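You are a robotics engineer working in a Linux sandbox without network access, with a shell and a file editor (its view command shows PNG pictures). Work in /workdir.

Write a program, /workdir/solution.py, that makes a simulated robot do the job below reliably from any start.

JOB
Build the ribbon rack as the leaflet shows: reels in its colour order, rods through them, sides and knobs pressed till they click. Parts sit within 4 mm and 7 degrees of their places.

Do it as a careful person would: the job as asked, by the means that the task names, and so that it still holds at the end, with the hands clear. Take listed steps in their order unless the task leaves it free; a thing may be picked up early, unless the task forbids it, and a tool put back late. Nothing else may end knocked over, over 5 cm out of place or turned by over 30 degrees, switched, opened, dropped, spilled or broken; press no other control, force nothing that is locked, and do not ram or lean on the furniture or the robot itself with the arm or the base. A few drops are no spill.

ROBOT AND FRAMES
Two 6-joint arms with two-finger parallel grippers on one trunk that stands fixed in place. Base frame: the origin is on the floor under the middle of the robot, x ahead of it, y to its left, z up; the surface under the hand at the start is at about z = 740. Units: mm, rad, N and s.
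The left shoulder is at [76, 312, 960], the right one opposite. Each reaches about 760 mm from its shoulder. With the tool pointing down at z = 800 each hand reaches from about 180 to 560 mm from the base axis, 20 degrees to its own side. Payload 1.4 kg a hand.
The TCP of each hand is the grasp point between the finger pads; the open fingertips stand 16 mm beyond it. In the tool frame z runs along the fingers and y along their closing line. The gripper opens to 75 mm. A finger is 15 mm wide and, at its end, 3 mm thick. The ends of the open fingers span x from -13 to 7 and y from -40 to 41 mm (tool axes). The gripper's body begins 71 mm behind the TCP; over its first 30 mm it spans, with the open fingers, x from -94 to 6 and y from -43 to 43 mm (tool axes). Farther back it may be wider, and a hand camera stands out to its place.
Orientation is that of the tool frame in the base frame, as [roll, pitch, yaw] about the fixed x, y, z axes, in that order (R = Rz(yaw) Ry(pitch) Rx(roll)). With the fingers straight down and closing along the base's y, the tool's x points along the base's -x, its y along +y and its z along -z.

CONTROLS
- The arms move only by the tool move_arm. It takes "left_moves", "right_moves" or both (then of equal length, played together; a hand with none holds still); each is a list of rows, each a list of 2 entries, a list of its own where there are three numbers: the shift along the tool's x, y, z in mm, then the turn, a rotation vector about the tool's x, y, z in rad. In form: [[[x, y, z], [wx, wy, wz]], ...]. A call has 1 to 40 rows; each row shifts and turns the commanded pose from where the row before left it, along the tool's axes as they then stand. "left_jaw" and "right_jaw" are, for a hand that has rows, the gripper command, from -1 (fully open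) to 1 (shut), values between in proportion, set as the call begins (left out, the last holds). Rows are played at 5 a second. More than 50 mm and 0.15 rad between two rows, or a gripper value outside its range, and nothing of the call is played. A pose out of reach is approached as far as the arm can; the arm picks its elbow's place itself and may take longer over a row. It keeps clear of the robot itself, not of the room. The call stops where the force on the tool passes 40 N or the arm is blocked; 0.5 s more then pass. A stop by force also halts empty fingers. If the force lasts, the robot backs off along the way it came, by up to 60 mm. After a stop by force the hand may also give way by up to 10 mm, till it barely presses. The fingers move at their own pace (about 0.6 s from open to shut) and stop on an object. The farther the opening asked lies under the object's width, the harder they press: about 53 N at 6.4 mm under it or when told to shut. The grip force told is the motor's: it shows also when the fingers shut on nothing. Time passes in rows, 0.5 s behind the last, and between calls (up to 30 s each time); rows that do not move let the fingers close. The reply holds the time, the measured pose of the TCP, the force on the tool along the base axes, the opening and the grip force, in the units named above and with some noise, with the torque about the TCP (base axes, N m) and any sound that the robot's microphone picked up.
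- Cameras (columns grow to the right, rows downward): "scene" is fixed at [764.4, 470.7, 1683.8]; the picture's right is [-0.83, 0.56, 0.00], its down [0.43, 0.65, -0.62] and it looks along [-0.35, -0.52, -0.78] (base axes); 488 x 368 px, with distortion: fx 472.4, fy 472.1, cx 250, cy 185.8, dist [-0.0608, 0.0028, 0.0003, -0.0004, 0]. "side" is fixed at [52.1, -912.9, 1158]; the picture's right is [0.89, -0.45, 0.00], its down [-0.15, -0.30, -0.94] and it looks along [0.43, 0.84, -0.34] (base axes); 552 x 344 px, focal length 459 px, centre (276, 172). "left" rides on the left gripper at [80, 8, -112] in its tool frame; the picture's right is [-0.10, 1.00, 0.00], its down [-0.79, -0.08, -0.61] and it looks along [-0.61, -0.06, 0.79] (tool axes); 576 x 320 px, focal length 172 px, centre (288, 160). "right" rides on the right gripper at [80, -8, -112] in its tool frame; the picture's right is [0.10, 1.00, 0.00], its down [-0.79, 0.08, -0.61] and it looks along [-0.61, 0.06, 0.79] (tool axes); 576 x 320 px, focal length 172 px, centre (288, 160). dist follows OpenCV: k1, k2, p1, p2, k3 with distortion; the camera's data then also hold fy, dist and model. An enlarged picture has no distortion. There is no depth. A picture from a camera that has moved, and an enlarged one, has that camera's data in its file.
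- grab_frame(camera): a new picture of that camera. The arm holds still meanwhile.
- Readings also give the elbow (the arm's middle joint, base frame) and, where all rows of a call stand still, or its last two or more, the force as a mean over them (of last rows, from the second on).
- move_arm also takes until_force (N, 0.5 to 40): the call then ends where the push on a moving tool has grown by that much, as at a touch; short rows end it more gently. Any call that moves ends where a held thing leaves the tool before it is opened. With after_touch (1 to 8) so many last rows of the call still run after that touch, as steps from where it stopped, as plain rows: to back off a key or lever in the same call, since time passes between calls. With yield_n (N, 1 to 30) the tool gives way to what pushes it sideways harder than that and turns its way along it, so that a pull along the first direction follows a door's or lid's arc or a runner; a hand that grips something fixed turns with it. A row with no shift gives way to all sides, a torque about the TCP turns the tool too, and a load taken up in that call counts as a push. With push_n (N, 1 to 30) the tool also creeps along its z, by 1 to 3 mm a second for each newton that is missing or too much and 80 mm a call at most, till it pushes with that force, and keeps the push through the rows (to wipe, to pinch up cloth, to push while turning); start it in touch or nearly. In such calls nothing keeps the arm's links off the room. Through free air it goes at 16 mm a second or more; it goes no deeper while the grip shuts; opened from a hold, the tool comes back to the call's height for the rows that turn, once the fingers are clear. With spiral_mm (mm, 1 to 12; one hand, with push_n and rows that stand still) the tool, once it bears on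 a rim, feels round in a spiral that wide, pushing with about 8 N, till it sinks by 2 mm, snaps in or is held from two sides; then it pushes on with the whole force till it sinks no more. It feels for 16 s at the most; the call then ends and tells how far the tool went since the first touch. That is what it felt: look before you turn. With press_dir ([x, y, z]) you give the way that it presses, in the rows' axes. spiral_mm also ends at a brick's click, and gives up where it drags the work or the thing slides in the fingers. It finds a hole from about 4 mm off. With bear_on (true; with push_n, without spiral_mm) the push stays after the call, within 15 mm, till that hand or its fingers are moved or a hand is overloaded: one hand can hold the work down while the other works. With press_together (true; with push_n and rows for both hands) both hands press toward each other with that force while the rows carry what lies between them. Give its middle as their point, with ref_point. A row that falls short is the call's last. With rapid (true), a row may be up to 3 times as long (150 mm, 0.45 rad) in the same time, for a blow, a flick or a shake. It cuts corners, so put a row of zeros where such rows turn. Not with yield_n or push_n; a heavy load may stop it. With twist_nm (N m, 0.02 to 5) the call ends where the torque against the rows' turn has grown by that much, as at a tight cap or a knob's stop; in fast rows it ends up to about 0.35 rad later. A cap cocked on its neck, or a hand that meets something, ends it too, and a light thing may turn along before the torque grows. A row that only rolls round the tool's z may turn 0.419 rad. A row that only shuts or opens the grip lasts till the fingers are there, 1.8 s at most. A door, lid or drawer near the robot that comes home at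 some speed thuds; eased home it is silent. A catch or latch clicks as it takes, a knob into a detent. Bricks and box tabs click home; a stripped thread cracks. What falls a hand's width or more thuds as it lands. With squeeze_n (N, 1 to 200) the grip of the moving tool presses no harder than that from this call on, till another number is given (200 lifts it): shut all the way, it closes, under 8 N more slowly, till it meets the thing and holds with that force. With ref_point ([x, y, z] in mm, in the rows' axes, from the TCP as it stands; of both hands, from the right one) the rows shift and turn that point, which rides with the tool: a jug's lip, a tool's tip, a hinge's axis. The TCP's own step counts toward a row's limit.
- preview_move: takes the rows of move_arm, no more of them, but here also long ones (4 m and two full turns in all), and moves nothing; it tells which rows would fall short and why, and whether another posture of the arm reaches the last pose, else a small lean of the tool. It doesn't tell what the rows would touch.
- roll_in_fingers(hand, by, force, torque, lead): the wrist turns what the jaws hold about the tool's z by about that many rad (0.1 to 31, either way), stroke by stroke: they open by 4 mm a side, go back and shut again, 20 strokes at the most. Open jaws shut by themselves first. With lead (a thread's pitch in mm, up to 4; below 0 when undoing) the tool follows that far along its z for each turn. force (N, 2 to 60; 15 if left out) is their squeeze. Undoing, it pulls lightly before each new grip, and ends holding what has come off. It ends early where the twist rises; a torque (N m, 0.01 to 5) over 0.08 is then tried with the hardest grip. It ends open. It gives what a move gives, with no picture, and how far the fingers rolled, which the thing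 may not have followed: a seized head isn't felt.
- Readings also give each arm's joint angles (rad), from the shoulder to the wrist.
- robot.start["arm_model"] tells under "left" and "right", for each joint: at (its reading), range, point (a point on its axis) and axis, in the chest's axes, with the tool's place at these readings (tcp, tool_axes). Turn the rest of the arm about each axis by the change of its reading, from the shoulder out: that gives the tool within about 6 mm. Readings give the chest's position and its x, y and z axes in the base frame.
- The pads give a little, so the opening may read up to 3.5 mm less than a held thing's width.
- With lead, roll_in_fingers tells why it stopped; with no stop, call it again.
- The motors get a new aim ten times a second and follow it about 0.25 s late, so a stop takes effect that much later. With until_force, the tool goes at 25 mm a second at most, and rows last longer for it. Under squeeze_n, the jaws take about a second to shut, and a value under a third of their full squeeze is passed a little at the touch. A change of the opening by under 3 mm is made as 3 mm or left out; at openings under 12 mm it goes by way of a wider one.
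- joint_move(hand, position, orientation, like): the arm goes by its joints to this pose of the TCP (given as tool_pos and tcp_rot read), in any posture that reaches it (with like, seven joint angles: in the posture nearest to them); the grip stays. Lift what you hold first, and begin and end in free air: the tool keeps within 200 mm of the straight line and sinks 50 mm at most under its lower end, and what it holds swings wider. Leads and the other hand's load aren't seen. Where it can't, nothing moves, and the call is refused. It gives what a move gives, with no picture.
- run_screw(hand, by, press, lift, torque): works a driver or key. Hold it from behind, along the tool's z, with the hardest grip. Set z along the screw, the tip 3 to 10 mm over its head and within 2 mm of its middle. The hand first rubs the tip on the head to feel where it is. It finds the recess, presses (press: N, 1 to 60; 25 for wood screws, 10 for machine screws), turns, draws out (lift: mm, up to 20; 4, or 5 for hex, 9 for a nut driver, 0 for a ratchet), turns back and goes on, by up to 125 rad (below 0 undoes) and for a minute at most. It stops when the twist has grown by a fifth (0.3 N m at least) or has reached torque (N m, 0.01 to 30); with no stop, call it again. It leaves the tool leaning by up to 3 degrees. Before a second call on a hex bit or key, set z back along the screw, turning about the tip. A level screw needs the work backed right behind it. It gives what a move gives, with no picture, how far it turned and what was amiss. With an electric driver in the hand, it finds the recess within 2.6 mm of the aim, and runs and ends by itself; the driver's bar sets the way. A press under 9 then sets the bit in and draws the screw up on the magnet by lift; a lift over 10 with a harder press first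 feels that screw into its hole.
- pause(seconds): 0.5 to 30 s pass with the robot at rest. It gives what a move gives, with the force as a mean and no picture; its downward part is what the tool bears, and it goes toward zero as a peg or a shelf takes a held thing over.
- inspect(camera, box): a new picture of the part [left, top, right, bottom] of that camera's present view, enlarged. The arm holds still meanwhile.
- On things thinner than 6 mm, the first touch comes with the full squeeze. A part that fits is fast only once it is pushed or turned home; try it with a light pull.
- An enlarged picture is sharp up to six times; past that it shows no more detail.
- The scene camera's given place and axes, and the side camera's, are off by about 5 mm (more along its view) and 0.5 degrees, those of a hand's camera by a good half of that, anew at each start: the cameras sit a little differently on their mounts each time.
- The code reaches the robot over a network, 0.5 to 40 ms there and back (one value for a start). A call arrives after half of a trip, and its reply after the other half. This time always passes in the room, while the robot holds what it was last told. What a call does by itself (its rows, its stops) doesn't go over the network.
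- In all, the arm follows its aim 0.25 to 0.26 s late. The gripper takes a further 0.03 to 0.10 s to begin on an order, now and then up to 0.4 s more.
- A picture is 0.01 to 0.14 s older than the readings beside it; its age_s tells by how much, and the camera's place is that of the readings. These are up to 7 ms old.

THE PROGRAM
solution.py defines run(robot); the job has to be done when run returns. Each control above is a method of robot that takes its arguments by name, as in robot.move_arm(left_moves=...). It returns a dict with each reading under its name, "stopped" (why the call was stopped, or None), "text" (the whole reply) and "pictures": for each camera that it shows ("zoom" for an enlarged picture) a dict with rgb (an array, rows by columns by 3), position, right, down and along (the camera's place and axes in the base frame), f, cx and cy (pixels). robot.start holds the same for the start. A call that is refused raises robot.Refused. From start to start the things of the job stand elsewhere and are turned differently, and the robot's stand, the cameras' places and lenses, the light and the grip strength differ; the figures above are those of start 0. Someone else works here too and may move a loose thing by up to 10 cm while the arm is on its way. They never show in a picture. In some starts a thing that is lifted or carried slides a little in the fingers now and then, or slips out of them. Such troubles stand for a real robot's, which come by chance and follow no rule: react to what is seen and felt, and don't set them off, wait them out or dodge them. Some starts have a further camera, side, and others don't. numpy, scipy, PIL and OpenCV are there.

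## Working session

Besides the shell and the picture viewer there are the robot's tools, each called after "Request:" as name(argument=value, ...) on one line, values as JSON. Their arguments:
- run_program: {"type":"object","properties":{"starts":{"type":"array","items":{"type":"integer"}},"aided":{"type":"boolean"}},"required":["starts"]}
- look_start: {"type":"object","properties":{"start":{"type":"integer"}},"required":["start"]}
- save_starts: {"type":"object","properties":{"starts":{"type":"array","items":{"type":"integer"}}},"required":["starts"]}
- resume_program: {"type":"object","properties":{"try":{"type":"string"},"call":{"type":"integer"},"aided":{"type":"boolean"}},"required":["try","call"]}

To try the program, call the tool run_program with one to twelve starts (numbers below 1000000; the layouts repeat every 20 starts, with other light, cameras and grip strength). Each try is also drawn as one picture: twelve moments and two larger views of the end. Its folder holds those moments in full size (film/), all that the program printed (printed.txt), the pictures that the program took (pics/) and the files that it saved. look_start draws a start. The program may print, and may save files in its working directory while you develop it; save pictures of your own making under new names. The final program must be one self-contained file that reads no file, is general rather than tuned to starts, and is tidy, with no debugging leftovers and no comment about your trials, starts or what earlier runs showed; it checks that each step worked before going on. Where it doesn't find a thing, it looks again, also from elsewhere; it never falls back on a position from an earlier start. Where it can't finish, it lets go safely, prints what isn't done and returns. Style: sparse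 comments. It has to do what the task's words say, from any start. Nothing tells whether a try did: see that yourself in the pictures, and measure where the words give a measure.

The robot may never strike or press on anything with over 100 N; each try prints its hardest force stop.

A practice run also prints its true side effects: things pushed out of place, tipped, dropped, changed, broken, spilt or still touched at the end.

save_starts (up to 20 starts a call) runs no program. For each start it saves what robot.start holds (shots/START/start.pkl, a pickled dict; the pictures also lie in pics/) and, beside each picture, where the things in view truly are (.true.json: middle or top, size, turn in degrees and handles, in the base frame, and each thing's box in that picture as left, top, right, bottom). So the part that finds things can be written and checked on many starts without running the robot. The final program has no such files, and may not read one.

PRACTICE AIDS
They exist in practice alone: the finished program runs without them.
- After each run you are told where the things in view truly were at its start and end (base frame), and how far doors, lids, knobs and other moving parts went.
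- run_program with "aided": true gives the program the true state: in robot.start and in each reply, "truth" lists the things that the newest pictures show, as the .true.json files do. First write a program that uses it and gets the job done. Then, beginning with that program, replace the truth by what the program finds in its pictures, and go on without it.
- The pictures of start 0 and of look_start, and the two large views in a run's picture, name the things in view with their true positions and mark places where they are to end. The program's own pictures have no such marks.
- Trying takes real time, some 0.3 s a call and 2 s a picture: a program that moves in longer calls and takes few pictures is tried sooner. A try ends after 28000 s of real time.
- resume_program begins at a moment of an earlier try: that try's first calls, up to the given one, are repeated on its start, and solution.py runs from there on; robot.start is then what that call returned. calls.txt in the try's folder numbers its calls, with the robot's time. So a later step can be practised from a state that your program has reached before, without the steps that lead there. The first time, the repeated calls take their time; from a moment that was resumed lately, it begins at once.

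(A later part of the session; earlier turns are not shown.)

```bash
cd /workdir && cat src/j_rack.py src/k_job.py
```

```text
STIR = np.array([(0, 0), (0, 1), (1, 0), (-1, 0), (0, -1), (1, 1.5), (-1, 1.5), (1.5, -1.5), (-1.5, -1.5), (0, 2.5), (0, -2.5)])


def reel_pose(place, lean, y, z):
    """A reel that leans by so many degrees, the foot of its low flange `y` from the pocket's wall and `z` over the floor."""
    return place @ pose((0, y - 11.7, z - 27)) @ turn(EX, lean) @ pose((0, 10.7, 27))


def side_pose(place, tip, lean, x, y, z):
    """A side that is tipped and leans inward, the low corner of its tenon that far from the slot's inner corner."""
    out = np.sign(place[1, 3])
    return place @ pose((x - 40.6, out * (y - 6.3), z)) @ turn(EY, -tip) @ turn(EX, out * lean) @ pose((40, out * 5.85, 12.3))


def rail_pose(place, roll, x, y, z):
    """The rail rolled about its underside, which is that far from the pegs' tops."""
    return place @ pose((x, y, z + 4.6)) @ turn(EY, -roll) @ pose(5.75 * EZ)


def way_in(part, place):
    """Poses on the base that one grip must serve for, from the place outwards."""
    if part.kind == "reel":
        return [place, reel_pose(place, 14, 2, 8), reel_pose(place, 14, -9, 54)]
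    if part.kind == "side":
        return [place, side_pose(place, 7, 3, 4, 3, 3), side_pose(place, 0, 0, 0, 4, 50)]
    if part.kind == "rail":
        return [place, rail_pose(place, 20, -2.5, 0, 3), rail_pose(place, 0, 0, 0, 35)]
    way = ((0, 80, 0), (0, 165, 0), (0, 175, 20)) if part.kind == "rod" else ((0, -25, 0), (0, -45, 20))
    return [place, *place @ pose(way)]


class Builder(Handler):
    """Putting each kind of part into the rack. Places are poses on the base."""

    def fetch(self, part, place):
        """Take the part in a grip that serves for its way in, by way of a rest if need be.

        Returns the arm, and a function from the part's pose on the base to the tool's pose.
        """
        arms = self.arms[1:] if part.kind == "knob" else self.arms
        for _ in range(4):
            if all(arm.load is not part for arm in self.arms):
                self.carry = plan_carry(self, part, self.base.T @ way_in(part, place), arms)
                self.pick(part, self.carry)
            arm, rest = self.carry.arm, self.carry.rest
            goal = rest is None and self.aim(arm, self.base.T @ way_in(part, place), 8)
            if goal:
                if part.kind != "reel":
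                    self.look(self.other(arm))
                return arm, lambda T: goal(self.base.T @ T)
            self.put_down(arm, rest)
        raise Snag(f"the {part.name} cannot be taken the right way")

    def check_rack(self, seen):
        if seen[self.base] < 0.25:
            self.suspects.add(self.base)
            raise Snag("the rack is not where it was")

    def sits(self, part, place):
        T = inv(place) @ inv(self.base.T) @ part.T
        square = abs(T[1, 1]) if KINDS[part.kind].round else np.abs(np.diag(T)).min()
        return norm(T[:3, 3]) < 3 and square > np.cos(np.radians(5))

    def count_in(self, part, place):
        part.T = self.base.T @ place
        self.built.append(part)

    def let_sit(self, arm, place):
        """Let go of a part that only rests in its place, and see that it does."""
        part = arm.load
        self.release(arm)
        self.look_at(arm, part)
        if not self.sits(part, place):
            raise Snag(f"the {part.name} does not sit in its place")
        self.count_in(part, place)

    def let_stay(self, arm, place, back):
        part, arm.load = arm.load, None
        self.count_in(part, place)
        self.release(arm, back)

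    def set_reel(self, arm, goal, place):
        """Dip one flange into the pocket, slide it up to the wall and stand the reel up."""
        part, up = arm.load, place[:3, :3] @ unit((0, -0.25, 1))

        def at(*how):
            return goal(reel_pose(place, *how))

        self.hover(arm, at(14, 1, 15), up, 30)
        self.check_rack(self.look_held(arm, part.at, 1))
        self.glide(arm, at(14, 2, 15), pace=8)
        self.look_held(arm, part.at - 10 * EZ)
        self.settle(arm, at(14, 2, 15), 10 * up, 1.8, arm.grip[:3, 3])
        self.glide(arm, at(14, 4.5, 4.5), at(14, -1.5, 4), at(7, -1, 1.5), at(0, 0, 0), pace=3, free=False)
        self.look_held(arm, part.at - 10 * EZ)
        if part.at[2] > AXLE + 5.5:
            raise Snag(f"the {part.name} does not go in")
        self.let_sit(arm, place)

    def set_side(self, arm, goal, place):
        """Slide one corner of the tenon along the pockets' wall into the slot and up to its end, level it and press."""
        part = arm.load

        def at(*how):
            return goal(side_pose(place, *how))

        def corners():
            self.check_rack(self.look_held(arm, apply(self.base.T @ place, 35 * EZ), 1, True))
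            return np.array(sorted(self.in_rack(part, [(-40, 0, -12.3), (40, 0, -12.3)]).tolist())) - place[:3, 3]

        self.hover(arm, at(0, 0, 0, 6, 0))
        corners()
        self.glide(arm, at(7, 2.5, 4, 4, 10), pace=8)
        corners()
        for push in (5, 7, 3, 9):
            self.glide(arm, at(7, 2.5, 4, 3, 4), at(7, 2.5, 4, -push, 4), pace=3, free=False)
            corners()
            self.glide(arm, at(7, 2.5, 4, -push, 2), at(7, 2.5, 4, -push / 2, -6), pace=2.5, free=False)
            if corners()[0, 2] < -1.5:
                break
            self.glide(arm, at(7, 2.5, 4, 1, 4), pace=4, free=False)
        else:
            raise Snag(f"the {part.name} does not find its slot")
        self.clicks = 0
        self.glide(arm, at(7, 0.5, 3, 0.4, -6), at(7, 0.5, -4, 0.4, -6), pace=2.5, free=False)
        corners()
        self.glide(arm, at(0, 0, -2, 0.4, -7), at(0, 0, 0.6, 0.4, -12.3), pace=3, free=False)
        if corners()[:, 2].max() > -3:
            raise Snag(f"the {part.name} does not go into its slot")
        for _ in range(3):
            if self.press({arm: (-EZ, apply(self.base.T @ place, 50 * EZ))}):
                return self.let_stay(arm, place, 55 * EZ)
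            corners()
            self.glide(arm, at(0, 0, 0.6, 0.4, -12.3), pace=3, free=False)
        raise Snag(f"the {part.name} does not click")

    def set_rod(self, arm, goal, place):
        """Feed the rod in by steps too short to shove the rack, and stir its tip where it catches."""
        part, tip = arm.load, (0, -148, 0)

        def at(y, aside=(0, 0)):
            return goal(place @ pose((aside[0], y, aside[1])))

        def left_to_go(zoom, **how):
            self.look_held(arm, apply(self.base.T, place[:3, 3]), zoom, True, **how)
            return self.in_rack(part)[1] - place[1, 3]

        self.hover(arm, at(175), least=20)
        self.check_rack(self.look_held(arm, apply(self.base.T, place[:3, 3]), 1, True))
        self.glide(arm, at(162, (0, 1)), pace=8)
        for aside in STIR[:7] * 1.5 + (0, 1):
            left_to_go(4)
            self.settle(arm, at(153, aside), 8 * EY, 0.9, apply(arm.grip, tip), 3)
            left_to_go(4)
            self.glide(arm, at(151, aside), at(141, aside), pace=3, free=False)
            y = left_to_go(4)
            if y < 145.5:
                break
            self.glide(arm, at(158, aside), pace=5, free=False)
        else:
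            raise Snag(f"the {part.name} does not find its hole")
        stalls = 0
        while y > 1.2:
            step = 9 if stalls or 20 < y < 34 else min(24, y - 30) if y > 34 else 20
            stir = [at(y + 1, STIR[stalls])] if stalls else []
            self.glide(arm, *stir, at(max(y - step, -3), STIR[stalls]), pace=5, free=False)
            y, before = left_to_go(2, turns=0.002), y
            stalls = stalls + 1 if before - y < min(step, before) / 2 else 0
            if stalls == len(STIR) or stalls > 1 and y < 3:
                break
        if y > 3:
            raise Snag(f"the {part.name} sticks")
        self.let_stay(arm, place, (0, 40, 25))

    def set_knob(self, arm, goal, place):
        """Push the knob onto the rod's end while the other hand holds the rod's head."""
        part, backer = arm.load, self.other(arm)
        head = pose((place[0, 3], HEAD_Y, AXLE))

        def at(y):
            return goal(place @ pose(-y * EY))

        def hold(back):
            return nudged(self.base.T @ head @ KINDS["rod"].holds[0], (0, back, back))

        self.hover(arm, at(45), least=20)
        self.check_rack(self.look_held(arm, part.at, 1))
        self.glide(arm, at(28), pace=8)
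        self.look_held(arm, part.at)
        backer.width = KINDS["rod"].widths[0]
        self.jaws(backer, backer.width + SPARE)
        self.hover(backer, hold(0), unit((0, 1, 1)), 30)
        self.look(backer)
        self.glide(backer, hold(12), pace=8)
        self.look(backer, at=apply(self.base.T, head[:3, 3]), zoom=2)
        self.glide(backer, hold(0), pace=4, free=False)
        self.grasp(backer, "rod")
        self.look_held(arm, part.at)
        self.clicks = 0
        for _ in range(4):
            self.settle(arm, at(20), -10 * EY, 0.7, arm.grip[:3, 3])
            self.look_held(arm, part.at)
            for y in (10, 0):
                self.glide(arm, at(y), pace=3, free=False)
                self.look_held(arm, part.at)
            way = self.base.T[:3, 1]
            if self.press({arm: (way, part.at), backer: (-way, apply(self.base.T, head[:3, 3]))}):
                self.let_stay(arm, place, (0, -40, 25))
                return self.release(backer, (0, 40, 25))
            self.glide(arm, at(24), pace=4, free=False)
            self.look_held(arm, part.at)
        raise Snag(f"the {part.name} does not click")

    def set_rail(self, arm, goal, place):
        """Lower the rail rolled, draw it across till its holes catch the pegs, and roll it level."""
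        part = arm.load

        def at(*how):
            return goal(rail_pose(place, *how))

        def see():
            return self.look_held(arm, apply(self.base.T, place[:3, 3]), 1, True)

        self.hover(arm, at(0, 0, 0, 0), least=30)
        self.check_rack(see())
        self.glide(arm, at(20, -2.5, 0, 8), pace=8)
        see()
        self.settle(arm, at(20, -2.5, 0, 8), 10 * EZ, 0.8, arm.grip[:3, 3])
        self.glide(arm, at(20, -2.5, 0, -2), pace=3, free=False)
        see()
        self.glide(arm, at(20, 3, 0, -4), at(0, 1, 0, -6), pace=2.5, free=False)
        see()
        self.glide(arm, at(0, 0, 0, -11), pace=3, free=False)
        see()
        if self.in_rack(part, np.outer((-SIDE_Y, SIDE_Y), EY))[:, 2].max() > place[2, 3] + 5:
            raise Snag(f"the {part.name} does not go onto its pegs")
        self.let_sit(arm, place)
VANTAGES = (None, 300, 110)


def leaflet():
    """The parts in the leaflet's order, with their places on the base."""
    back, front = ("teal", "blue", "purple", "pink"), ("red", "orange", "yellow", "green")
    steps = [(f"{c} reel", pose((ROW, (k - 1.5) * PITCH, AXLE)) @ turn(EZ, 180)) for k, c in enumerate(back[::-1])]
    steps += [(f"{c} reel", pose((-ROW, (1.5 - k) * PITCH, AXLE))) for k, c in enumerate(front)]
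    steps += [("left side", pose((0, SIDE_Y, DECK))), ("right side", pose((0, -SIDE_Y, DECK))),
              ("left rod", pose((ROW, HEAD_Y, AXLE))), ("right rod", pose((-ROW, HEAD_Y, AXLE))),
              ("right knob", pose((-ROW, KNOB_Y, AXLE))), ("left knob", pose((ROW, KNOB_Y, AXLE))), ("rail", pose((0, 0, RAIL_Z)))]
    return dict(steps)


class Job(Builder):
    def __init__(self, robot):
        super().__init__(robot)
        self.places = {self.parts[name]: place for name, place in leaflet().items()}
        self.shares, self.carry = {}, None

    def missing(self):
        """The loose parts that the scene camera shows much less well in their places than it did."""
        view = self.picture("scene", self.scene)
        sets, _ = fit([view], self.scenery(), list(self.parts.values()), {self.scene: spread(0.5, 0.001)}, NARROW)
        held = [arm.load for arm in self.arms] + self.built + self.lost
        shares = {part: agreement(sets, [part], 0.6) for part in [self.base, *self.places] if part not in held}
        return {part: share for part, share in shares.items() if share < min(0.35, self.shares.get(part, 1) - 0.15)}

    def survey(self):
        """Find anew whatever has been dropped or moved."""
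        if not (self.lost or self.suspects or self.missing()):
            return
        for arm in self.arms:
            self.park(arm)
        missing = self.missing()
        for part in [self.base, *self.places]:
            if part in self.lost or part in self.suspects or part in missing:
                before = part.T
                if not self.find(part, VANTAGES):
                    raise Snag(f"the {part.name} is not to be found")
                self.lost = [p for p in self.lost if p is not part]
                self.suspects.discard(part)
                self.shares[part] = missing.get(part, 1) if norm(part.at - before[:3, 3]) < 3 else 1

    def recover(self):
        """Bring both hands clear after a snag."""
        self.call("pause", seconds=1)
        for arm in self.arms:
            self.relax(arm)
            if arm.load and arm.opening < arm.width - 4:
                self.lost.append(arm.load)
                arm.load = None
        for arm in sorted(self.arms, key=lambda a: not a.load):
            if self.room_at(arm, arm.posture, self.fixtures(arm.load), limit=12) < 12:
                self.draw_out(arm) if arm.load else self.release(arm)

    def bring_near(self):
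        """Move the rail to where it can be taken, if the rack will be in the way of that."""
        rail, coming = self.parts["rail"], []
        for part, place in self.places.items():
            if part is not rail:
                coming.append(copy.copy(part))
                coming[-1].T = self.base.T @ place
        if all(arm.load is not rail for arm in self.arms):
            self.carry = plan_carry(self, rail, self.base.T @ way_in(rail, self.places[rail]), self.arms, coming)
            if self.carry.rest is None:
                return
            self.pick(rail, self.carry)
        self.put_down(self.carry.arm, self.carry.rest, coming)

    def install(self, part):
        place = self.places[part]
        self.survey()
        if part.kind in ("reel", "rail") and self.sits(part, place) and all(arm.load is not part for arm in self.arms):
            return self.count_in(part, place)
        getattr(self, "set_" + part.kind)(*self.fetch(part, place), place)

    def persist(self, step, done=lambda: False, tries=7):
        for n in range(tries):
            try:
                if n:
                    self.recover()
                return done() or step()
            except Snag:
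                if n == tries - 1:
                    raise

    def prepare(self):
        self.persist(self.stand_by)
        for arm in self.arms:
            self.persist(lambda: self.wake(arm), tries=3)
        self.persist(lambda: self.survey() or self.bring_near())

    def build(self):
        for part in self.places:
            self.persist(lambda: self.install(part), lambda: part in self.built)

    def stand_by(self):
        for arm in self.arms:
            self.relax(arm)
        for arm in self.arms:
            self.park(arm)

    def wind_up(self):
        """Put down what is held and take the hands clear."""
        for arm in self.arms:
            if arm.load:
                self.put_down(arm)
        for arm in self.arms:
            self.park(arm)


def run(robot):
    try:
        job = Job(robot)
    except Snag as snag:
        print(f"Nothing is done: {snag}.")
        return
    try:
        job.prepare()
        job.build()
    except Snag as snag:
        print(f"Gave up: {snag}.")
    try:
        job.persist(job.wind_up, tries=3)
    except Snag as snag:
        print(f"The hands may not be clear: {snag}.")
    left = [part.name for part in job.places if part not in job.built]
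    print("Not in the rack: " + ", ".join(left) + "." if left else "The rack is built.")
```

```bash
cd /workdir && cat hooks.py build.py go.sh lg.sh sm.sh ov.sh ed.py devlib.py; ls runs | tail -30
```

```text
import os, pickle, sys, time, traceback
np.set_printoptions(suppress=True, linewidth=200, precision=1, floatmode="fixed")
LOG = open("log.txt", "w"); SPENT = {}; N = dict(call=0, pic=0, depth=0, snags=[], off={}, truth=[])
def say(*a): print("  " * N["depth"] + " ".join(str(x) for x in a), file=LOG, flush=True)
def tname(b): return dict(reel=b.name.split()[0] + " ribbon reel", side="rack side", rod="rod", knob="rod knob", rail="top rail", base="rack base")[b.kind]
def truth_of(b):
    tr = [t for t in N["truth"] if t["name"] == tname(b)]
    if tr and "kit" in N:
        t = min(tr, key=lambda t: norm(np.array(t["centre"]) - N["kit"] - b.centre)); return np.array(t["centre"]) - N["kit"] - b.centre, t, len(tr)
def watch():
    job = N.get("job")
    for b in job.parts.values() if job else ():
        got = b.name != "mat" and truth_of(b)
        if got and (got[2] == 2 or b.kind in ("reel", "rail", "base")):
            d = got[0] * (norm(got[0]) > 6)
            if norm(d - N["off"].get(b.name, 0)) > 5: say("TRUTH", b.name, "off by", got[0], "at", got[0] + b.centre, "yaw", got[1].get("yaw"), "tilt", got[1].get("tilt")); N["off"][b.name] = d
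class Counted:
    def __init__(self, robot): self.robot, self.start, self.Refused = robot, robot.start, robot.Refused
    def __getattr__(self, name):
        def f(**kw):
            N["call"] += 1
            t0 = time.time(); r = getattr(self.robot, name)(**kw); SPENT[name] = SPENT.get(name, 0) + time.time() - t0; N["t"] = r.get("t", N.get("t"))
            N["reply"] = r
            if name in ("inspect", "grab_frame"): N["truth"] = r.get("truth") or []; watch()
            extra = [l for l in r["text"].split("\n") if l and not l.startswith(("t:", "left_", "right_", "chest", "left joints", "right joints"))]
            if name not in ("inspect", "grab_frame") and extra: say("#%d" % N["call"], name, "|".join(extra)[:300])
            return r
        return f
def overlay(view, E):
    im = cv2.resize(view.rgb, None, fx=2, fy=2, interpolation=cv2.INTER_CUBIC)
    if len(E.uv):
        X, r, w, J = E.residuals(1.5)
        for p, t, ww, rg in zip(view.project(X)[0], E.tangent, w, E.ridge):
            q = (p + 0.5) * 2 - 0.5
            cv2.line(im, tuple(((q - 2 * t) * 16).astype(int)), tuple(((q + 2 * t) * 16).astype(int)), ((0, 255, 255) if rg else (0, 255, 0)) if ww > 0.3 else (255, 0, 0), 1, cv2.LINE_AA, 4)
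    return im
def six(d): return "%s %s" % (d[:3], np.degrees(d[3:]))
def wrap(name, fn, cls=Job):
    old = getattr(cls, name); setattr(cls, name, lambda self, *a, **k: fn(old, self, *a, **k))
_fit = fit
def fit(views, *a, **k):
    out = _fit(views, *a, **k); N["last"] = out[0]; return out
def shot(tag):
    N["pic"] += 1; os.makedirs("ov", exist_ok=True); sets = N["last"]
    for E, k in zip(sets, ("", "b", "c")): cv2.imwrite("ov/%03d%s.jpg" % (N["pic"], k), overlay(E.view, E)[..., ::-1], [cv2.IMWRITE_JPEG_QUALITY, 70])
    return "%s p%d ag %.2f" % (tag, N["pic"], agreement(sets))
def lean(b):
    R = b.T[:3, :3]
    if b.kind in ("reel", "rod", "knob"): return np.degrees(np.arcsin(np.clip(R[:, 1] * np.sign(R[1, 1]), -1, 1)))[[2, 0]] * (1, -1)
    return np.degrees(rotvec(R if R[0, 0] > 0 else R @ rot(np.pi * EZ)))
def h_look(old, self, arm, loose=(), *a, **k):
    T0 = arm.tool; B0 = {b: (arm.grip if b is arm.load else b.T) for b in [*dict(loose), self.base]}
    try: seen = old(self, arm, loose, *a, **k)
    except Snag: say(shot("LOOK FAILED " + arm.name[0])); raise
    out = [shot("#%d look %s" % (N["call"], arm.name[0])), "d%.1f b%.2f" % (norm(T0[:3, 3] - arm.tool[:3, 3]), seen[self.base])]
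    for b, T in B0.items():
        if b is self.base and norm(b.at - T[:3, 3]) < 1: continue
        out += ["| %.2f" % seen[b] if b is not self.base else "| base", self.in_rack(b) if b is arm.load else b.at, "r", lean(b)]
        if b is arm.load: out += ["slip %.1f" % np.degrees(gap(T, arm.grip)[4])] + ["tip %s" % self.in_rack(b, (0, -148, 0))] * (b.kind == "rod")
        got = truth_of(b)
        if got and norm(got[0]) > 2: out += ["err", got[0]]
    say(*out)
    return seen
def h_move(name):
    def f(old, self, arm, goal, *a, **k):
        c = N["call"]; r = old(self, arm, goal, *a, **k); goal = a[-1] if a and name == "glide" else goal
        say(name, "x%d" % (N["call"] - c), "miss", six(gap(goal, arm.tool))) if N["call"] > c else 0; return r
    return f
def h_step(name):
    def f(old, self, *a, **k):
        say("#%d t%.0f" % (N["call"], N.get("t", 0)), name, *[getattr(x, "name") for x in a if hasattr(x, "name")], *["%s cost %.1f w%.0f z%s rest %s" % (x.arm.name, x.cost, x.width, x.tool[:3, 2], None if x.rest is None else x.rest[:2, 3]) for x in a if isinstance(x, Carry)]); N["depth"] += 1
        try: r = old(self, *a, **k)
        except Snag as e:
            if not hasattr(e, "told"): say("SNAG", e); N["snags"].append(str(e)); e.told = 1
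            raise
        finally: N["depth"] -= 1
        if name == "find": say(shot("found" if r else "NOT FOUND"), a[0].centre, lean(a[0]), (truth_of(a[0]) or [None])[0])
        if name in ("install", "prepare"): checkpoint(self, a[0].name if a else "ready")
        return r
    return f
def h_seat(old, self, arm):
    m = arm.mount; old(self, arm); say(shot("mount"), six(gap(m, arm.mount)))
def h_jaws(old, self, arm, *a, **k):
    old(self, arm, *a, **k); a[0] or say("jaws", arm.name[0], arm.opening)
def h_missing(old, self):
    r = old(self); r and say(shot("missing"), {b.name: round(v, 2) for b, v in r.items()}); return r
def h_play(old, self, aims, free=True, **k):
    try: return old(self, aims, free, **k)
    finally:
        if sys._getframe(2).f_code.co_name == "press": say("push", *["%s F %s at %s" % (a.name, a.force, a.tool[:3, 3]) for a in aims])
_refit = refit
def refit(views, bodies, part, starts, *a, **k):
    r = _refit(views, bodies, part, starts, *a, **k); say("refit %.2f" % r, part.centre, lean(part), len(views), "views"); return r
wrap("look", h_look); wrap("seat_camera", h_seat); wrap("jaws", h_jaws); wrap("missing", h_missing); wrap("play", h_play)
for n in ("glide", "settle"): wrap(n, h_move(n))
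for n in dir(Job):
    if n in ("wake", "pick", "put_down", "find", "find_in_hand", "recover", "install", "prepare", "wind_up") or n.startswith(("set_", "press")): wrap(n, h_step(n))
def checkpoint(job, tag):
    keep = lambda o, skip: {k: v for k, v in vars(o).items() if k not in skip}
    names = lambda bs: [b.name for b in bs]
    state = dict(arms=[dict(keep(a, ("chain", "fingers", "palm", "links", "load")), load=a.load and a.load.name) for a in job.arms],
                 parts={n: b.T for n, b in job.parts.items()}, call=N["call"], pic=N["pic"], scene=job.scene.T, kit=N.get("kit"),
                 lists={k: names(getattr(job, k)) for k in ("built", "lost", "moved", "suspects")}, shares={b.name: v for b, v in job.shares.items()},
                 carry=job.carry and (job.carry.cost, job.carry.arm.name, job.carry.width, job.carry.tool, job.carry.rest))
    if not os.path.exists("ck_start.pkl"): pickle.dump(job.robot.start, open("ck_start.pkl", "wb"))
    pickle.dump(state, open("ck_%d.pkl" % N["call"], "wb")); say("CHECKPOINT", tag, "call", N["call"])
def restore(robot, run, call):
    state = pickle.load(open("%s/ck_%d.pkl" % (run, call), "rb")); robot.start = pickle.load(open(run + "/ck_start.pkl", "rb"))
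    job = Job(robot); job.scene.T = state["scene"]; N.update(call=call, kit=state["kit"])
    for n, T in state["parts"].items(): job.parts[n].T = T
    for a, s in zip(job.arms, state["arms"]): vars(a).update(s, load=s["load"] and job.parts[s["load"]])
    for k, v in state["lists"].items(): setattr(job, k, type(getattr(job, k))(job.parts[n] for n in v))
    job.shares = {job.parts[n]: v for n, v in state["shares"].items()}
    if state["carry"]: job.carry = Carry(state["carry"][0], job.arms[state["carry"][1] == "right"], *state["carry"][2:])
    return job
def h_recover(old, self):
    checkpoint(self, "before recover"); return old(self)
wrap("recover", h_recover)
_init = Job.__init__
def __init(self, robot):
    _init(self, robot); N["job"] = self
    for t in robot.start.get("truth") or []:
        if t["name"] == "rack base" and "kit" not in N: N["kit"] = np.array(t["centre"]) * (1, 1, 0) + (3.5, 0, 750)
Job.__init__ = __init
_run = run
def run(robot):
    t0 = time.time(); robot = Counted(robot)
    try:
        if "RESUME" in globals():
            job = restore(robot, *RESUME[:2])
            if len(RESUME) > 2: exec(RESUME[2])
            else: job.persist(job.recover) if job.lost or job.suspects or any(a.load for a in job.arms) else 0; job.build(); job.wind_up()
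        else: _run(robot)
    except Exception: say(traceback.format_exc()); print("CRASH")
    say("END took", round(time.time() - t0), "cpu", round(time.process_time()), {k: round(v) for k, v in SPENT.items()}, N.get("t"), N["call"], N["snags"])
import sys, glob
upto = sys.argv[1]; extra = sys.argv[2:]
parts = [open(f).read().strip('\n') for f in sorted(glob.glob('/workdir/src/*.py')) if f.split('/')[-1][0] <= upto]
parts += [open(f).read().strip('\n') for f in extra]
open('/workdir/solution.py', 'w').write('\n\n\n'.join(parts) + '\n')
#!/bin/bash
# go.sh [run call [code]]: dev build, resumed from that checkpoint if given
cd /workdir
if [ -n "$1" ]; then python3 - "$@" > /tmp/ck.py <<'P'
import sys; print("RESUME = %r" % (("/workdir/runs/" + sys.argv[1], int(sys.argv[2]), *sys.argv[3:]),))
P
python3 build.py z hooks.py /tmp/ck.py; else python3 build.py z hooks.py; fi
cd /tmp && python3 -c "exec(compile(open('/workdir/solution.py').read(),'s','exec'))"
#!/bin/bash
# lg.sh RUN [from call] [to call] [width]
awk -v a=${2:-0} -v b=${3:-99999} '{ if (match($0,/#[0-9]+/)) n=substr($0,RSTART+1,RLENGTH-1)+0; if (n>=a && n<=b) print }' /workdir/runs/$1/log.txt | sed 's/  */ /g; s/\[ /[/g; s/ look / /; s/ ag 0\./ ./; s/-0\.0/0/g; s/\.0\b//g' | grep -v "^ glide x1 miss\|~~~\|\^\^\^\|^ jaws\|CHECKPOINT" | cut -c1-${4:-170}
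#!/bin/bash
# sm.sh NNN: summary of a batch
for d in /workdir/runs/$1_*; do echo "== $(basename $d) $(grep -c CHECKPOINT $d/log.txt) ck"; grep -h "SNAG\|TRUTH\|Error\|END\|FOUND\|found\|FAILED\|move_arm.*\(left the\|thud\|stopped\)" $d/log.txt | sed 's/  */ /g; s/\[ /[/g' | cut -c1-${3:-170} | head -${2:-25}; done
#!/bin/bash
# ov.sh RUN cols scale pic...
r=$1; c=$2; s=$3; shift 3; python3 /workdir/mont.py /workdir/v/a.png $c $s $(for p in "$@"; do echo /workdir/runs/$r/ov/$p.jpg; done)
def sub(f,a,b,n=1):
    f='/workdir/'+f; s=open(f).read(); assert s.count(a)==n,(f,a,s.count(a)); open(f,'w').write(s.replace(a,b))
import dev, pickle, time, sys, glob
globals().update(dev.load())
def draw(view, E, scale=2, colour_by_weight=True, sc=1.5):
    im = cv2.resize(view.rgb, None, fx=scale, fy=scale, interpolation=cv2.INTER_CUBIC)
    if len(E.uv):
        X, r, w, J = E.residuals(sc)
        uv = view.project(X)[0]
        for p, t, ww, rg in zip(uv, E.tangent, w, E.ridge):
            q = (p + 0.5) * scale - 0.5
            c = ((0, 255, 255) if rg else (0, 255, 0)) if ww > 0.3 else (255, 0, 0)
            cv2.line(im, tuple(((q - 2 * t) * 16).astype(int)), tuple(((q + 2 * t) * 16).astype(int)), c, 1, cv2.LINE_AA, 4)
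    return im
def tile(ims, cols, out):
    w = max(i.shape[1] for i in ims); h = max(i.shape[0] for i in ims)
    W = np.zeros((h * ((len(ims) + cols - 1) // cols), w * cols, 3), np.uint8)
    for k, im in enumerate(ims): W[k // cols * h:k // cols * h + im.shape[0], k % cols * w:k % cols * w + im.shape[1]] = im
    cv2.imwrite(out, W[..., ::-1])
005_start1
005_start8
006_start0
007_start0
007_start1
008_start2
009_start2
010_start2
011_start2
012_start0
013_start0
014_start0
015_start0
016_start0
017_start0
018_start0
019_start0
020_start0
021_start0
022_start0
023_start17
023_start18
023_start2
023_start6
023_start7
023_start8
024_start20
024_start28
024_start37
024_start38
```

```bash
cd /workdir && ./sm.sh 024 30 140; ./lg.sh 024_start38 395 545 175
```

```text
== 024_start20 20 ck
 SNAG the teal reel does not sit in its place
 TRUTH yellow reel off by [-5.5 0.9 -4.8] at [-45.5 -12.0 45.0] yaw 1.0 tilt 90
 SNAG the yellow reel does not sit in its place
 TRUTH yellow reel off by [0.8 3.1 -3.7] at [-45.5 -12.0 45.0] yaw 1.0 tilt 90
 TRUTH yellow reel off by [0.3 -5.0 3.8] at [-44.5 -19.0 49.0] yaw 25.0 tilt 101
 TRUTH orange reel off by [1.3 -5.6 3.7] at [-43.5 7.0 49.0] yaw 99.0 tilt 79
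 TRUTH right rod off by [0.3 0.9 6.3] at [-44.5 39.0 46.0] yaw -178.0 tilt 86
 TRUTH orange reel off by [0.4 -3.6 2.7] at [-44.5 9.0 48.0] yaw 111.0 tilt 82
 TRUTH orange reel off by [0.4 -5.5 3.7] at [-44.5 7.0 49.0] yaw 104.0 tilt 78
 TRUTH yellow reel off by [1.5 -4.0 3.7] at [-43.5 -18.0 49.0] yaw 21.0 tilt 97
 TRUTH orange reel off by [1.4 -4.5 2.7] at [-43.5 8.0 48.0] yaw 116.0 tilt 82
 TRUTH green reel off by [1.4 -3.4 4.8] at [-43.5 -44.0 50.0] yaw 127.0 tilt 86
 TRUTH yellow reel off by [1.4 -5.9 5.7] at [-43.5 -20.0 51.0] yaw 27.0 tilt 100
 TRUTH orange reel off by [1.4 -5.3 3.7] at [-43.5 7.0 49.0] yaw 105.0 tilt 79
 SNAG the right rod sticks
 TRUTH green reel off by [1.4 -0.3 -0.3] at [-43.5 -41.0 45.0] yaw -1.0 tilt 90
 TRUTH yellow reel off by [1.4 1.2 -0.3] at [-43.5 -13.0 45.0] yaw 0.0 tilt 90
 TRUTH orange reel off by [1.4 -0.2 0.7] at [-43.5 12.0 46.0] yaw 2.0 tilt 90
 TRUTH right rod off by [-1.5 -0.2 2.1] at [-48.5 160.0 68.0] yaw -180.0 tilt 90
 TRUTH yellow reel off by [2.1 -5.0 2.7] at [-42.5 -20.0 48.0] yaw 27.0 tilt 101
 TRUTH yellow reel off by [1.2 -5.0 2.7] at [-43.5 -20.0 48.0] yaw 23.0 tilt 98
 TRUTH yellow reel off by [2.2 -5.0 2.7] at [-42.5 -20.0 48.0] yaw 23.0 tilt 98
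 SNAG the right rod sticks
 TRUTH yellow reel off by [0.2 1.1 -0.3] at [-44.5 -14.0 45.0] yaw 0.0 tilt 90
END took 2640 cpu 206 {'joint_move': 18, 'move_arm': 2161, 'inspect': 187, 'grab_frame': 49, 'pause': 20} 1359.1 860 ['the teal reel does no
== 024_start28 25 ck
 SNAG the blue reel does not go in
 TRUTH yellow reel off by [-0.2 2.2 -8.8] at [-48.5 168.0 41.0] yaw 178.0 tilt 91
 TRUTH yellow reel off by [0.8 -0.5 0.0] at [-43.5 163.0 27.0] yaw -180.0 tilt 90
 SNAG the right rod sticks
 SNAG the grip on the knob missed
 SNAG the right hand cannot get there
 SNAG there is no place for the left knob
 SNAG there is no place for the left knob
 SNAG there is no place for the left knob
 SNAG there is no place for the left knob
 SNAG there is no place for the left knob
 SNAG there is no place for the left knob
 SNAG there is no place for the left knob
 SNAG there is no place for the left knob
 SNAG there is no place for the left knob
END took 2011 cpu 150 {'joint_move': 34, 'move_arm': 1618, 'inspect': 115, 'grab_frame': 51, 'pause': 43} 1109.3 683 ['the blue reel does no
== 024_start37 24 ck
 SNAG a move was cut short: out of reach
 SNAG the teal reel does not go in
 TRUTH teal reel off by [1.9 -4.8 -7.8] at [46.5 41.0 46.0] yaw -174.0 tilt 88
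 SNAG the teal reel does not go in
 TRUTH teal reel off by [2.4 -8.5 2.5] at [-45.5 -175.0 55.0] yaw -112.0 tilt 26
 TRUTH teal reel off by [3.0 0.4 -2.3] at [-44.5 -175.0 54.0] yaw -112.0 tilt 26
 SNAG the red reel does not go in
 SNAG the orange reel does not go in
 SNAG the orange reel does not sit in its place
 SNAG the left side does not find its slot
 TRUTH right side off by [-1.8 1.0 -11.1] at [28.5 -374.0 81.0] yaw -91.0 tilt 2
 TRUTH right side off by [2.7 -0.8 -8.8] at [2.5 -61.0 70.0] yaw -90.0 tilt 8
 TRUTH right side off by [5.4 -0.4 -1.2] at [5.5 -61.0 68.0] yaw -90.0 tilt 5
 SNAG the right side does not go into its slot
END took 2572 cpu 187 {'joint_move': 30, 'move_arm': 2107, 'inspect': 130, 'grab_frame': 86, 'pause': 34} 1387.7 826 ['a move was cut short:
== 024_start38 21 ck
 TRUTH rail off by [-22.5 -35.0 -3.0] at [122.5 -35.0 11.0] yaw 101.0 tilt 32
 found p9 ag 0.02 [121.8 -35.0 11.1] [-172.5 -16.6 -38.9] [0.7 -0.0 -0.1]
 TRUTH rail off by [0.7 -0.0 -0.1] at [122.5 -35.0 11.0] yaw 101.0 tilt 32
 TRUTH rail off by [-15.0 23.4 45.9] at [124.5 -34.0 12.0] yaw 102.0 tilt 34
 TRUTH rail off by [5.9 19.2 46.9] at [-87.5 -325.0 80.0] yaw -92.0 tilt 52
 TRUTH rail off by [0.7 17.6 48.4] at [-91.5 -327.0 65.0] yaw -90.0 tilt 54
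 TRUTH rail off by [0.4 6.8 37.5] at [-91.5 -343.0 51.0] yaw -90.0 tilt 37
 TRUTH rail off by [1.3 -12.1 0.2] at [-91.5 -363.0 6.0] yaw -90.0 tilt 0
 SNAG the purple reel does not go in
 SNAG the orange reel does not go in
 SNAG the yellow reel does not go in
 SNAG the left side does not find its slot
 TRUTH left rod off by [0.7 1.4 8.3] at [43.5 145.0 41.0] yaw -177.0 tilt 88
 TRUTH left rod off by [0.3 -0.4 5.8] at [44.5 148.0 46.0] yaw -178.0 tilt 88
 TRUTH left rod off by [-0.1 -0.5 7.6] at [46.5 148.0 50.0] yaw -178.0 tilt 85
 TRUTH left rod off by [0.4 -0.2 12.6] at [44.5 148.0 54.0] yaw -178.0 tilt 82
 TRUTH left rod off by [1.3 -0.4 17.6] at [45.5 146.0 60.0] yaw -177.0 tilt 77
 TRUTH left rod off by [0.0 2.0 22.4] at [47.5 145.0 64.0] yaw -176.0 tilt 73
 TRUTH left rod off by [0.7 5.3 29.3] at [48.5 114.0 75.0] yaw -175.0 tilt 67
 TRUTH left rod off by [1.4 8.0 34.3] at [48.5 96.0 80.0] yaw -174.0 tilt 63
 TRUTH left rod off by [1.2 10.5 40.5] at [51.5 79.0 87.0] yaw -173.0 tilt 57
 TRUTH left rod off by [0.6 18.5 49.1] at [49.5 66.0 97.0] yaw -172.0 tilt 48
 TRUTH left rod off by [-0.1 26.3 57.0] at [51.5 63.0 101.0] yaw -170.0 tilt 40
 TRUTH left rod off by [1.3 30.8 59.6] at [50.5 61.0 105.0] yaw -170.0 tilt 36
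 TRUTH left rod off by [-0.5 33.8 63.3] at [48.5 61.0 107.0] yaw -169.0 tilt 32
 TRUTH left rod off by [0.1 38.3 67.5] at [50.5 60.0 111.0] yaw -170.0 tilt 28
 TRUTH left rod off by [0.7 45.7 70.0] at [50.5 61.0 114.0] yaw -169.0 tilt 22
 SNAG the left rod sticks
 TRUTH left rod off by [-1.4 -1.7 -2.6] at [47.5 220.0 138.0] yaw -170.0 tilt 21
 TRUTH left rod off by [1.1 3.7 -7.5] at [46.5 159.0 40.0] yaw 176.0 tilt 113
 #397 l p120 .71 d0.3 b0.59 | 0.80 [47.4 229.3 45.9] r [0.8 0] slip 0.7 tip [47.1 81.3 43.9]
 settle x3 miss [-0.7 -0.5 -0.8] [-0.1 0 0.1]
 #402 l p121 .70 d0.3 b0.61 | 0.74 [44.7 220 45.5] r [-1 0] slip -0.9 tip [44.2 72 48.1]
 #405 l p122 .71 d0.6 b0.60 | 0.76 [44.9 212.1 44.1] r [-0.2 0.6] slip -1.1 tip [46 64.1 44.7]
 TRUTH left rod off by [0.7 1.4 8.3] at [43.5 145 41] yaw -177 tilt 88
 #408 l p123 .68 d1.5 b0.73 | 0.37 [41.1 211.2 36.8] r [4.2 1.9] slip 0 tip [45.8 63.6 25.9] err [0.3 -0.1 9]
 TRUTH left rod off by [0.3 -0.4 5.8] at [44.5 148 46] yaw -178 tilt 88
 #411 l p124 .69 d1.9 b0.73 | 0.65 [43.1 215 42.8] r [2.1 1] slip 0 tip [45.5 67.1 37.4] err [0.2 -0.7 5.5]
 TRUTH left rod off by [-0.1 -0.5 7.6] at [46.5 148 50] yaw -178 tilt 85
 #414 l p125 .67 d1.1 b0.74 | 0.53 [45.3 215.2 43.7] r [1.9 0.6] slip 0 tip [46.8 67.3 38.8] err [0.4 -0.9 8.4]
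 #417 l p126 .70 d1.1 b0.75 | 0.47 [44.3 215.2 42.2] r [1.8 0.8] slip 0 tip [46.2 67.3 37.7] err [0.1 -0.9 9.7]
 TRUTH left rod off by [0.4 -0.2 12.6] at [44.5 148 54] yaw -178 tilt 82
 #420 l p127 .69 d0.9 b0.75 | 0.42 [43.3 214.6 43.3] r [1.7 0.5] slip 0 tip [44.4 66.7 38.9] err [0.3 -0.4 12.6]
 #423 l p128 .69 d0.8 b0.73 | 0.36 [45.6 213.6 45.4] r [1.7 0.4] slip 0 tip [46.7 65.7 41.1] err [-0.1 -0.4 15.5]
 TRUTH left rod off by [1.3 -0.4 17.6] at [45.5 146 60] yaw -177 tilt 77
 #426 l p129 .68 d0.4 b0.74 | 0.34 [43.4 212.2 43.6] r [1.2 0.5] slip 0 tip [44.7 64.3 40.4] err [1 0 17.7]
 #429 l p130 .68 d0.7 b0.75 | 0.36 [47 210.7 44.5] r [1.3 0.4] slip 0 tip [48.3 62.8 41.3] err [0.3 1.5 19.9]
 TRUTH left rod off by [0 2 22.4] at [47.5 145 64] yaw -176 tilt 73
 #432 l p131 .68 d0.3 b0.74 | 0.35 [45.9 209.1 42.8] r [1.2 0.5] slip 0 tip [47.4 61.1 39.8] err [0.3 2.2 22.4]
 #435 l p132 .69 d1.5 b0.75 | 0.30 [45.1 205.8 46.6] r [0.9 0.4] slip 0 tip [46.1 57.8 44.2] err [0.3 2.6 24.4]
 #438 l p133 .69 d1.3 b0.77 | 0.34 [49.1 199 44.5] r [0.6 -0.1] slip 0 tip [49.1 51 42.9] err [0.8 3.4 26.1]
 TRUTH left rod off by [0.7 5.3 29.3] at [48.5 114 75] yaw -175 tilt 67
 #441 l p134 .69 d0.5 b0.79 | 0.38 [47.5 175.5 45.8] r [0.2 0.2] slip 0 tip [48.1 27.5 45.4] err [0.2 5.1 29.3]
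 TRUTH left rod off by [1.4 8 34.3] at [48.5 96 80] yaw -174 tilt 63
 #444 l p135 .70 d0.8 b0.80 | 0.43 [46.8 155.6 46] r [0.3 0.4] slip 0 tip [47.8 7.6 45.3] err [0.9 7.4 34.2]
 TRUTH left rod off by [1.2 10.5 40.5] at [51.5 79 87] yaw -173 tilt 57
 #447 l p136 .72 d0.8 b0.76 | 0.48 [49.9 135.7 47.6] r [0.7 0.6] slip 0 tip [51.6 -12.3 46] err [0.5 10.5 40]
 TRUTH left rod off by [0.6 18.5 49.1] at [49.5 66 97] yaw -172 tilt 48
 #450 l p137 .69 d0.3 b0.67 | 0.27 [48.1 114.9 48.2] r [0 0.5] slip 0 tip [49.5 -33.1 48.3] err [0.4 18.4 48.7]
 #450 t745 find_in_hand left
 refit 0.35 [49.1 47.5 48.3] [0.7 0.5] 1 views
 #453 l p138 .70 d0.1 b0.67 | 0.27 [48.2 114.9 48.1] r [0 0.5] slip 0 tip [49.5 -33.1 48.2] err [0.3 18.5 48.8]
 TRUTH left rod off by [-0.1 26.3 57] at [51.5 63 101] yaw -170 tilt 40
 #456 l p139 .70 d0.7 b0.67 | 0.48 [50.4 104.8 45.3] r [1.5 1.1] slip 0 tip [53.3 -43.2 41.6] err [-0.5 25.6 57.2]
 #459 l p140 .70 d0.4 b0.66 | 0.57 [49.8 102.7 46] r [1 1] slip 0 tip [52.6 -45.3 43.5] err [0 26.8 58]
 #462 l p141 .70 d0.8 b0.65 | 0.53 [47.4 100.3 46.7] r [0.4 0.7] slip 0 tip [49.5 -47.7 45.6] err [0.7 28.3 58.7]
 TRUTH left rod off by [1.3 30.8 59.6] at [50.5 61 105] yaw -170 tilt 36
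 #465 l p142 .70 d0.9 b0.65 | 0.53 [48.9 98.4 45.6] r [0.6 0.7] slip 0 tip [50.9 -49.5 44] err [0.3 30.2 60]
 #468 l p143 .69 d0.5 b0.65 | 0.48 [48.4 96.6 45.4] r [0.7 0.9] slip 0 tip [51.1 -51.4 43.8] err [0.4 31.1 61.2]
 TRUTH left rod off by [-0.5 33.8 63.3] at [48.5 61 107] yaw -169 tilt 32
 #471 l p144 .70 d0.7 b0.65 | 0.53 [46.9 95 43.7] r [0.9 0.9] slip 0 tip [49.6 -53 41.5] err [-0.1 33.8 64.1]
 #474 l p145 .70 d1 b0.65 | 0.48 [47.8 91.6 47.3] r [0.4 0.5] slip 0 tip [49.5 -56.4 46.4] err [0.5 34.2 64]
 #477 l p146 .70 d1 b0.65 | 0.48 [46.6 91.3 45] r [0.8 0.8] slip 0 tip [49 -56.7 42.9] err [0.4 36.6 65.9]
 TRUTH left rod off by [0.1 38.3 67.5] at [50.5 60 111] yaw -170 tilt 28
 #480 l p147 .70 d0.7 b0.65 | 0.39 [49.5 89.6 44.8] r [1 0.7] slip 0 tip [51.8 -58.4 42.3] err [-0.5 38.3 67.2]
 #483 l p148 .70 d0.6 b0.64 | 0.50 [45.4 89.1 41.6] r [1.2 0.6] slip 0 tip [47.7 -58.8 38.5] err [0.5 39.8 68.7]
 #486 l p149 .71 d1 b0.64 | 0.53 [47.2 86 45.9] r [0.6 0.5] slip 0 tip [49 -62 44.5] err [0 41 68.6]
 TRUTH left rod off by [0.7 45.7 70] at [50.5 61 114] yaw -169 tilt 22
 #489 l p150 .71 d1.3 b0.64 | 0.53 [49.6 83.7 43.7] r [0.7 0.5] slip 0 tip [51.6 -64.2 41.9] err [-0.5 45.3 71]
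 SNAG the left rod sticks
#489 t778 recover
#493 t788 install left rod
 #495 r p151 .78 d0.5 b0.83
 #495 t788 set_rod left
 #498 l p152 .67 d1.5 b0.68 | 0.21 [47.9 241.5 67.8] r [0.1 -0.1] slip 0.3 tip [48.3 93.5 67.7] err [-2 46.2 70]
 #498 t789 find_in_hand left
 refit 0.61 [46.6 221.8 139.9] [-86.3 -0.3] 1 views
 TRUTH left rod off by [-1.4 -1.7 -2.6] at [47.5 220 138] yaw -170 tilt 21
 #501 l p153 .66 d1.3 b0.67 | 0.18 [46.4 227.9 74.3] r [-87.8 -0.8] slip -1.7 tip [44.5 222.8 222.2] err [0.3 -4 -2.4]
 #505 l p154 .69 d0.1 b0.58 | 0.54 [47.9 228.5 49.4] r [-0.8 0] slip -0.5 tip [48.7 80.5 51.5] err [0.8 0.8 -4.5]
 settle x3 miss [-0.7 2 1.7] [0.7 0.7 -0.2]
 TRUTH left rod off by [1.1 3.7 -7.5] at [46.5 159 40] yaw 176 tilt 113
 #511 l p155 .69 d1 b0.58 | 0.46 [43.9 223 48.6] r [0.8 -0.3] slip 0.1 tip [43.8 75 46.5] err [1.2 3.2 -7.8]
 SNAG the left hand cannot get there
#511 t806 recover
 SNAG the left hand cannot get there
#514 t810 recover
 SNAG the left hand cannot get there
#517 t813 recover
 SNAG the left hand cannot get there
#520 t816 recover
 SNAG the left hand cannot get there
#523 t818 recover
 SNAG the left hand cannot get there
#526 t822 wind_up
 #526 t822 put_down left
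 TRUTH left rod off by [-0.7 -1.9 -4.1] at [10.5 237 36] yaw -48 tilt 114
 #528 l p156 .79 d0.2 b0.89 | 0.53 [-36.4 193.6 43.5] r [-2.5 -44.7] slip 0 tip [67.1 299.1 36.8] err [-1.1 -1.6 -4.7] | base [0.6 -2 0] r [0 -0.1 -0.3]
 #530 l p157 .79 d0.2 b0.84 | 0.53 [-35.6 193.7 22.8] r [-2.2 -45.4] slip -0.4 tip [69.3 298 17] err [1.5 1 4.6]
 settle x3 miss [0.4 0.1 -1.3] [0.3 -0.1 0.1]
 TRUTH left rod off by [2.1 1.6 9.7] at [13.5 242 20] yaw -46 tilt 101
 #535 l p158 .81 d0.4 b0.82 | 0.61 [-36.8 195.2 13.6] r [-2 -45] slip -0.5 tip [67.3 300.2 8.1] err [2.1 2.1 8.7]
 TRUTH left rod off by [-2.9 4.1 -0.1] at [8.5 244 8] yaw -45 tilt 92
 #538 l p159 .81 d0.1 b0.94 | 0.86 [-38.3 197.2 10.7] r [-2 -44.9]
END took 1605 cpu 111 {'joint_move': 51, 'move_arm': 1243, 'inspect': 94, 'grab_frame': 49, 'pause': 58} 850.7 540 ['the purple reel does not go in', 'the orange reel does not
```

```bash
cd /workdir && for r in 024_start20 024_start28 024_start37 024_start38; do echo == $r; awk '/set_reel/{p=1} /CHECKPOINT/{p=0} p' runs/$r/log.txt | sed 's/  */ /g; s/\[ /[/g; s/-0\.0/0/g; s/\.0\b//g' | awk '/set_reel/{printf "\n%s %s:", $1,$4; n=0} /look/{n++; if(n==3){sub(/.*\| 0\./,"");printf " END %s", $0}} /settle/{printf " %s", $0} /glide/{if(n==2) printf " g%s %s %s", $4,$5,$6} /SNAG/{printf " SNAG"}' | cut -c1-190; done
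```

```text
== 024_start20

#34 right: g[-0.3 -1.4 -0.3] END 73 [44.9 -40.1 46.1] r [0.5 0] slip -0.7
#54 right:  settle x1 miss [0.6 -1.6 -1.1] [0.2 0.2 0.3] g[-0.3 -1.2 -0.7] END 89 [44.7 -13.9 45.2] r [-0.4 0.3] slip 0.2
#74 right: g[0 -0.9 -0.5] END 91 [44.8 12.8 45.3] r [-0.7 0.2] slip 0.3
#94 left: g[0.8 -2 4] END 76 [45.7 40.2 48.2] r [-1.2 -0.5] slip -0.9 SNAG
#120 right: g[-0.3 -0.7 1] END 79 [44.7 39.5 46.5] r [-0.7 -0.4] slip 0
#139 right:  settle x1 miss [0.4 0.2 0.4] [0.1 0.1 -0.3] g[-0.1 0.3 0.9] END 79 [-45 39.1 44.9] r [0.3 -0.2] slip -0.1
#160 right: g[-0.7 0 0] END 88 [-46.2 12.5 45] r [0.1 0.4] slip 0.1
#182 right: g[5.8 1 4.5] END 70 [-38.9 -13.2 49.8] r [1.1 0.6] slip -0.9 err [1.5 -2.1 0.2] SNAG
#208 right: g[2.8 1.1 1.3] END 95 [-42.6 -13.2 46.3] r [0.3 0.4] slip 0.5
#227 right: g[1.5 0.3 0.8] END 83 [-43.5 -39.8 46.7] r [-0.1 0.4] slip -0.2
== 024_start28

#35 right:  settle x1 miss [0.6 0.3 0.4] [0.2 0.1 0] g[0.5 -1.7 1.6] END 74 [45.1 -40.4 46.3] r [0.4 0.1] slip -0.6
#55 right:  settle x1 miss [1.1 -0.2 1.9] [0 -0.1 0.4] g[-0.3 -0.5 0.2] END 94 [44.6 -13.6 45.3] r [-0.9 0.5] slip 0.5
#76 right: g[1.3 2.8 7.6] END 81 [46.6 16.5 53.8] r [0.8 0.3] slip -0.5 SNAG
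#87 right:  settle x2 miss [0.6 0.4 2.5] [0.2 -0.1 -0.3] g[0 -0.5 1.1] END 79 [44.9 13 46.1] r [-0.1 0] slip -0.2
#130 right: g[-0.1 -0.9 1.9] END 57 [44.9 39.1 46.7] r [-1.1 -0.2] slip 0.8
#150 right: g[0.1 0.5 0.4] END 79 [-44.3 38.9 45] r [0.3 -0.1] slip -0.1
#170 right:  settle x6 miss [-1.1 0.9 -0.5] [0.1 0 0] g[0.7 0.3 1.5] END 88 [-44.9 13.3 46.7] r [0.3 0.5] slip 0.3
#222 right:  settle x1 miss [-1 1.2 -1] [-0.1 0.1 -0.2] g[1.5 0.7 1.6] END 65 [-43.7 -12.7 47.2] r [-0.1 0.1] slip 0
#243 right:  settle x1 miss [-0.4 -0.4 0.5] [-0.1 0.4 -0.4] g[0 -0.1 0.4] END 86 [-45.5 -40.1 45.7] r [0.9 0.2] slip 0.7
== 024_start37

#54 right: g[1.1 0.2 1.1] END 69 [45.9 -39.3 45.9] r [1.5 -0.1] slip -1.4
#73 right: g[1.4 -0.3 0.4] END 61 [46.7 -12.7 46] r [-1.6 -0.1] slip 1.4
#113 right: END 19 [45.7 20 66.3] r [-13.1 -0.5] slip -0.6
#166 right:  settle x3 miss [-0.2 -0.4 1] [-0.4 0.1 0.2] g[0.5 1.1 8.7] END 55 [45.3 41.5 54.4] r [1.1 -0.7] slip -0.7 SNAG
#182 right:  settle x2 miss [1.3 0.3 3.8] [0.2 -0.1 0.1] g[0.2 -1.1 1.3] END 25 [45.4 39.3 46.7] r [-0.8 -0.6] slip 0.6 err [0.9 1.9 -0.7] SNAG
#219 right:  settle x1 miss [1.4 1 1.9] [0.4 -0.3 0] g[1 -0.3 1.1] END 29 [45.8 39.8 45.6] r [-2.5 -0.5] slip 2.2
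#239 right:  settle x1 miss [-0.2 0.1 -1.5] [0.1 0.2 0] g[0.9 -1.4 7.9] END 72 [-44.7 37 52.7] r [-0.1 -0.3] slip -0.2 SNAG
#251 right: g[-0.1 0.7 2.4] END 67 [-45.7 38.9 46] r [1.8 -0.3] slip -1.3
#271 right: g[1.7 0.3 7.2] END 70 [-44.4 12 52.8] r [0.4 -0.5] slip -0.3 err [2 -0.6 0.2] SNAG
#282 right: g[1.3 0.5 2.1] END 72 [-44.9 12.5 47.6] r [1.5 0.1] slip -0.9 SNAG
#306 right: g[1.6 -0.2 1.9] END 92 [-43.7 12.8 46.8] r [0.7 0.3] slip 1
#347 right:  settle x1 miss [1 -0.8 0.8] [-0.3 -0.2 -0.1] g[-1.4 0 0] END 55 [-46.3 -13.7 45] r [0 0.8] slip -0.3 err [2 1 1]
#369 right: g[0.4 1.2 1.5] END 70 [-44.8 -39.2 46.9] r [-0.4 0.5] slip -0.4
== 024_start38

#67 right: g[0.5 -0.7 0.6] END 70 [44.9 -39.9 45.2] r [-0.6 -0.2] slip 0.7
#88 right:  settle x2 miss [0.6 -0.6 1] [0.3 -0.1 0.1] g[2.3 -0.1 7.5] END 73 [47.3 -12.6 54.1] r [0.9 -0.2] slip -0.7 SNAG
#101 right: g[0 -2.2 0.5] END 69 [45.1 -14.3 46.2] r [-0.2 -0.2] slip -0.4
#121 right: g[0.7 -0.4 1.3] END 74 [45.7 13.2 46.4] r [-0.4 0] slip 0.3 err [0.3 1.5 -1.5]
#142 left: g[1.7 -1.5 1.3] END 74 [46.2 40.2 46.3] r [-0.6 0.1] slip -0.7
#162 right: g[2.3 0.7 3] END 75 [-42.7 39.7 46.6] r [0.8 -0.5] slip -0.5
#184 left:  settle x2 miss [0.1 -1.1 2.4] [-0.4 -0.1 -0.2] g[3.7 -2.4 8.8] END 79 [-41 10.2 54.3] r [-0.5 -0.1] slip 0.2 SNAG
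#197 left:  settle x1 miss [-0.2 -0.5 1.3] [0 0 -0.3] g[-0.4 1.1 1.9] END 70 [-45.6 13.9 46.6] r [0.8 0] slip 0.1 err [1.1 -1.8 -1.6]
#218 left:  settle x1 miss [0.7 0.7 -1.1] [0.1 -0.2 -0.4] g[-0.3 -0.9 8.7] END 65 [-45.1 -15.2 53.5] r [-0.2 0] slip 0.1 SNAG
#230 left:  settle x1 miss [0.5 -0.1 1.6] [-0.2 -0.1 0.2] g[-0.8 0.9 1.2] END 61 [-45.7 -12.9 46] r [0.6 0.1] slip 0.4
#251 right:  settle x1 miss [-1.2 -0.8 -1.6] [-0.3 0.3 -0.1] g[-0.1 0 0.4] END 89 [-45.6 -40.8 45.1] r [0.4 0.2] slip 0.3
```

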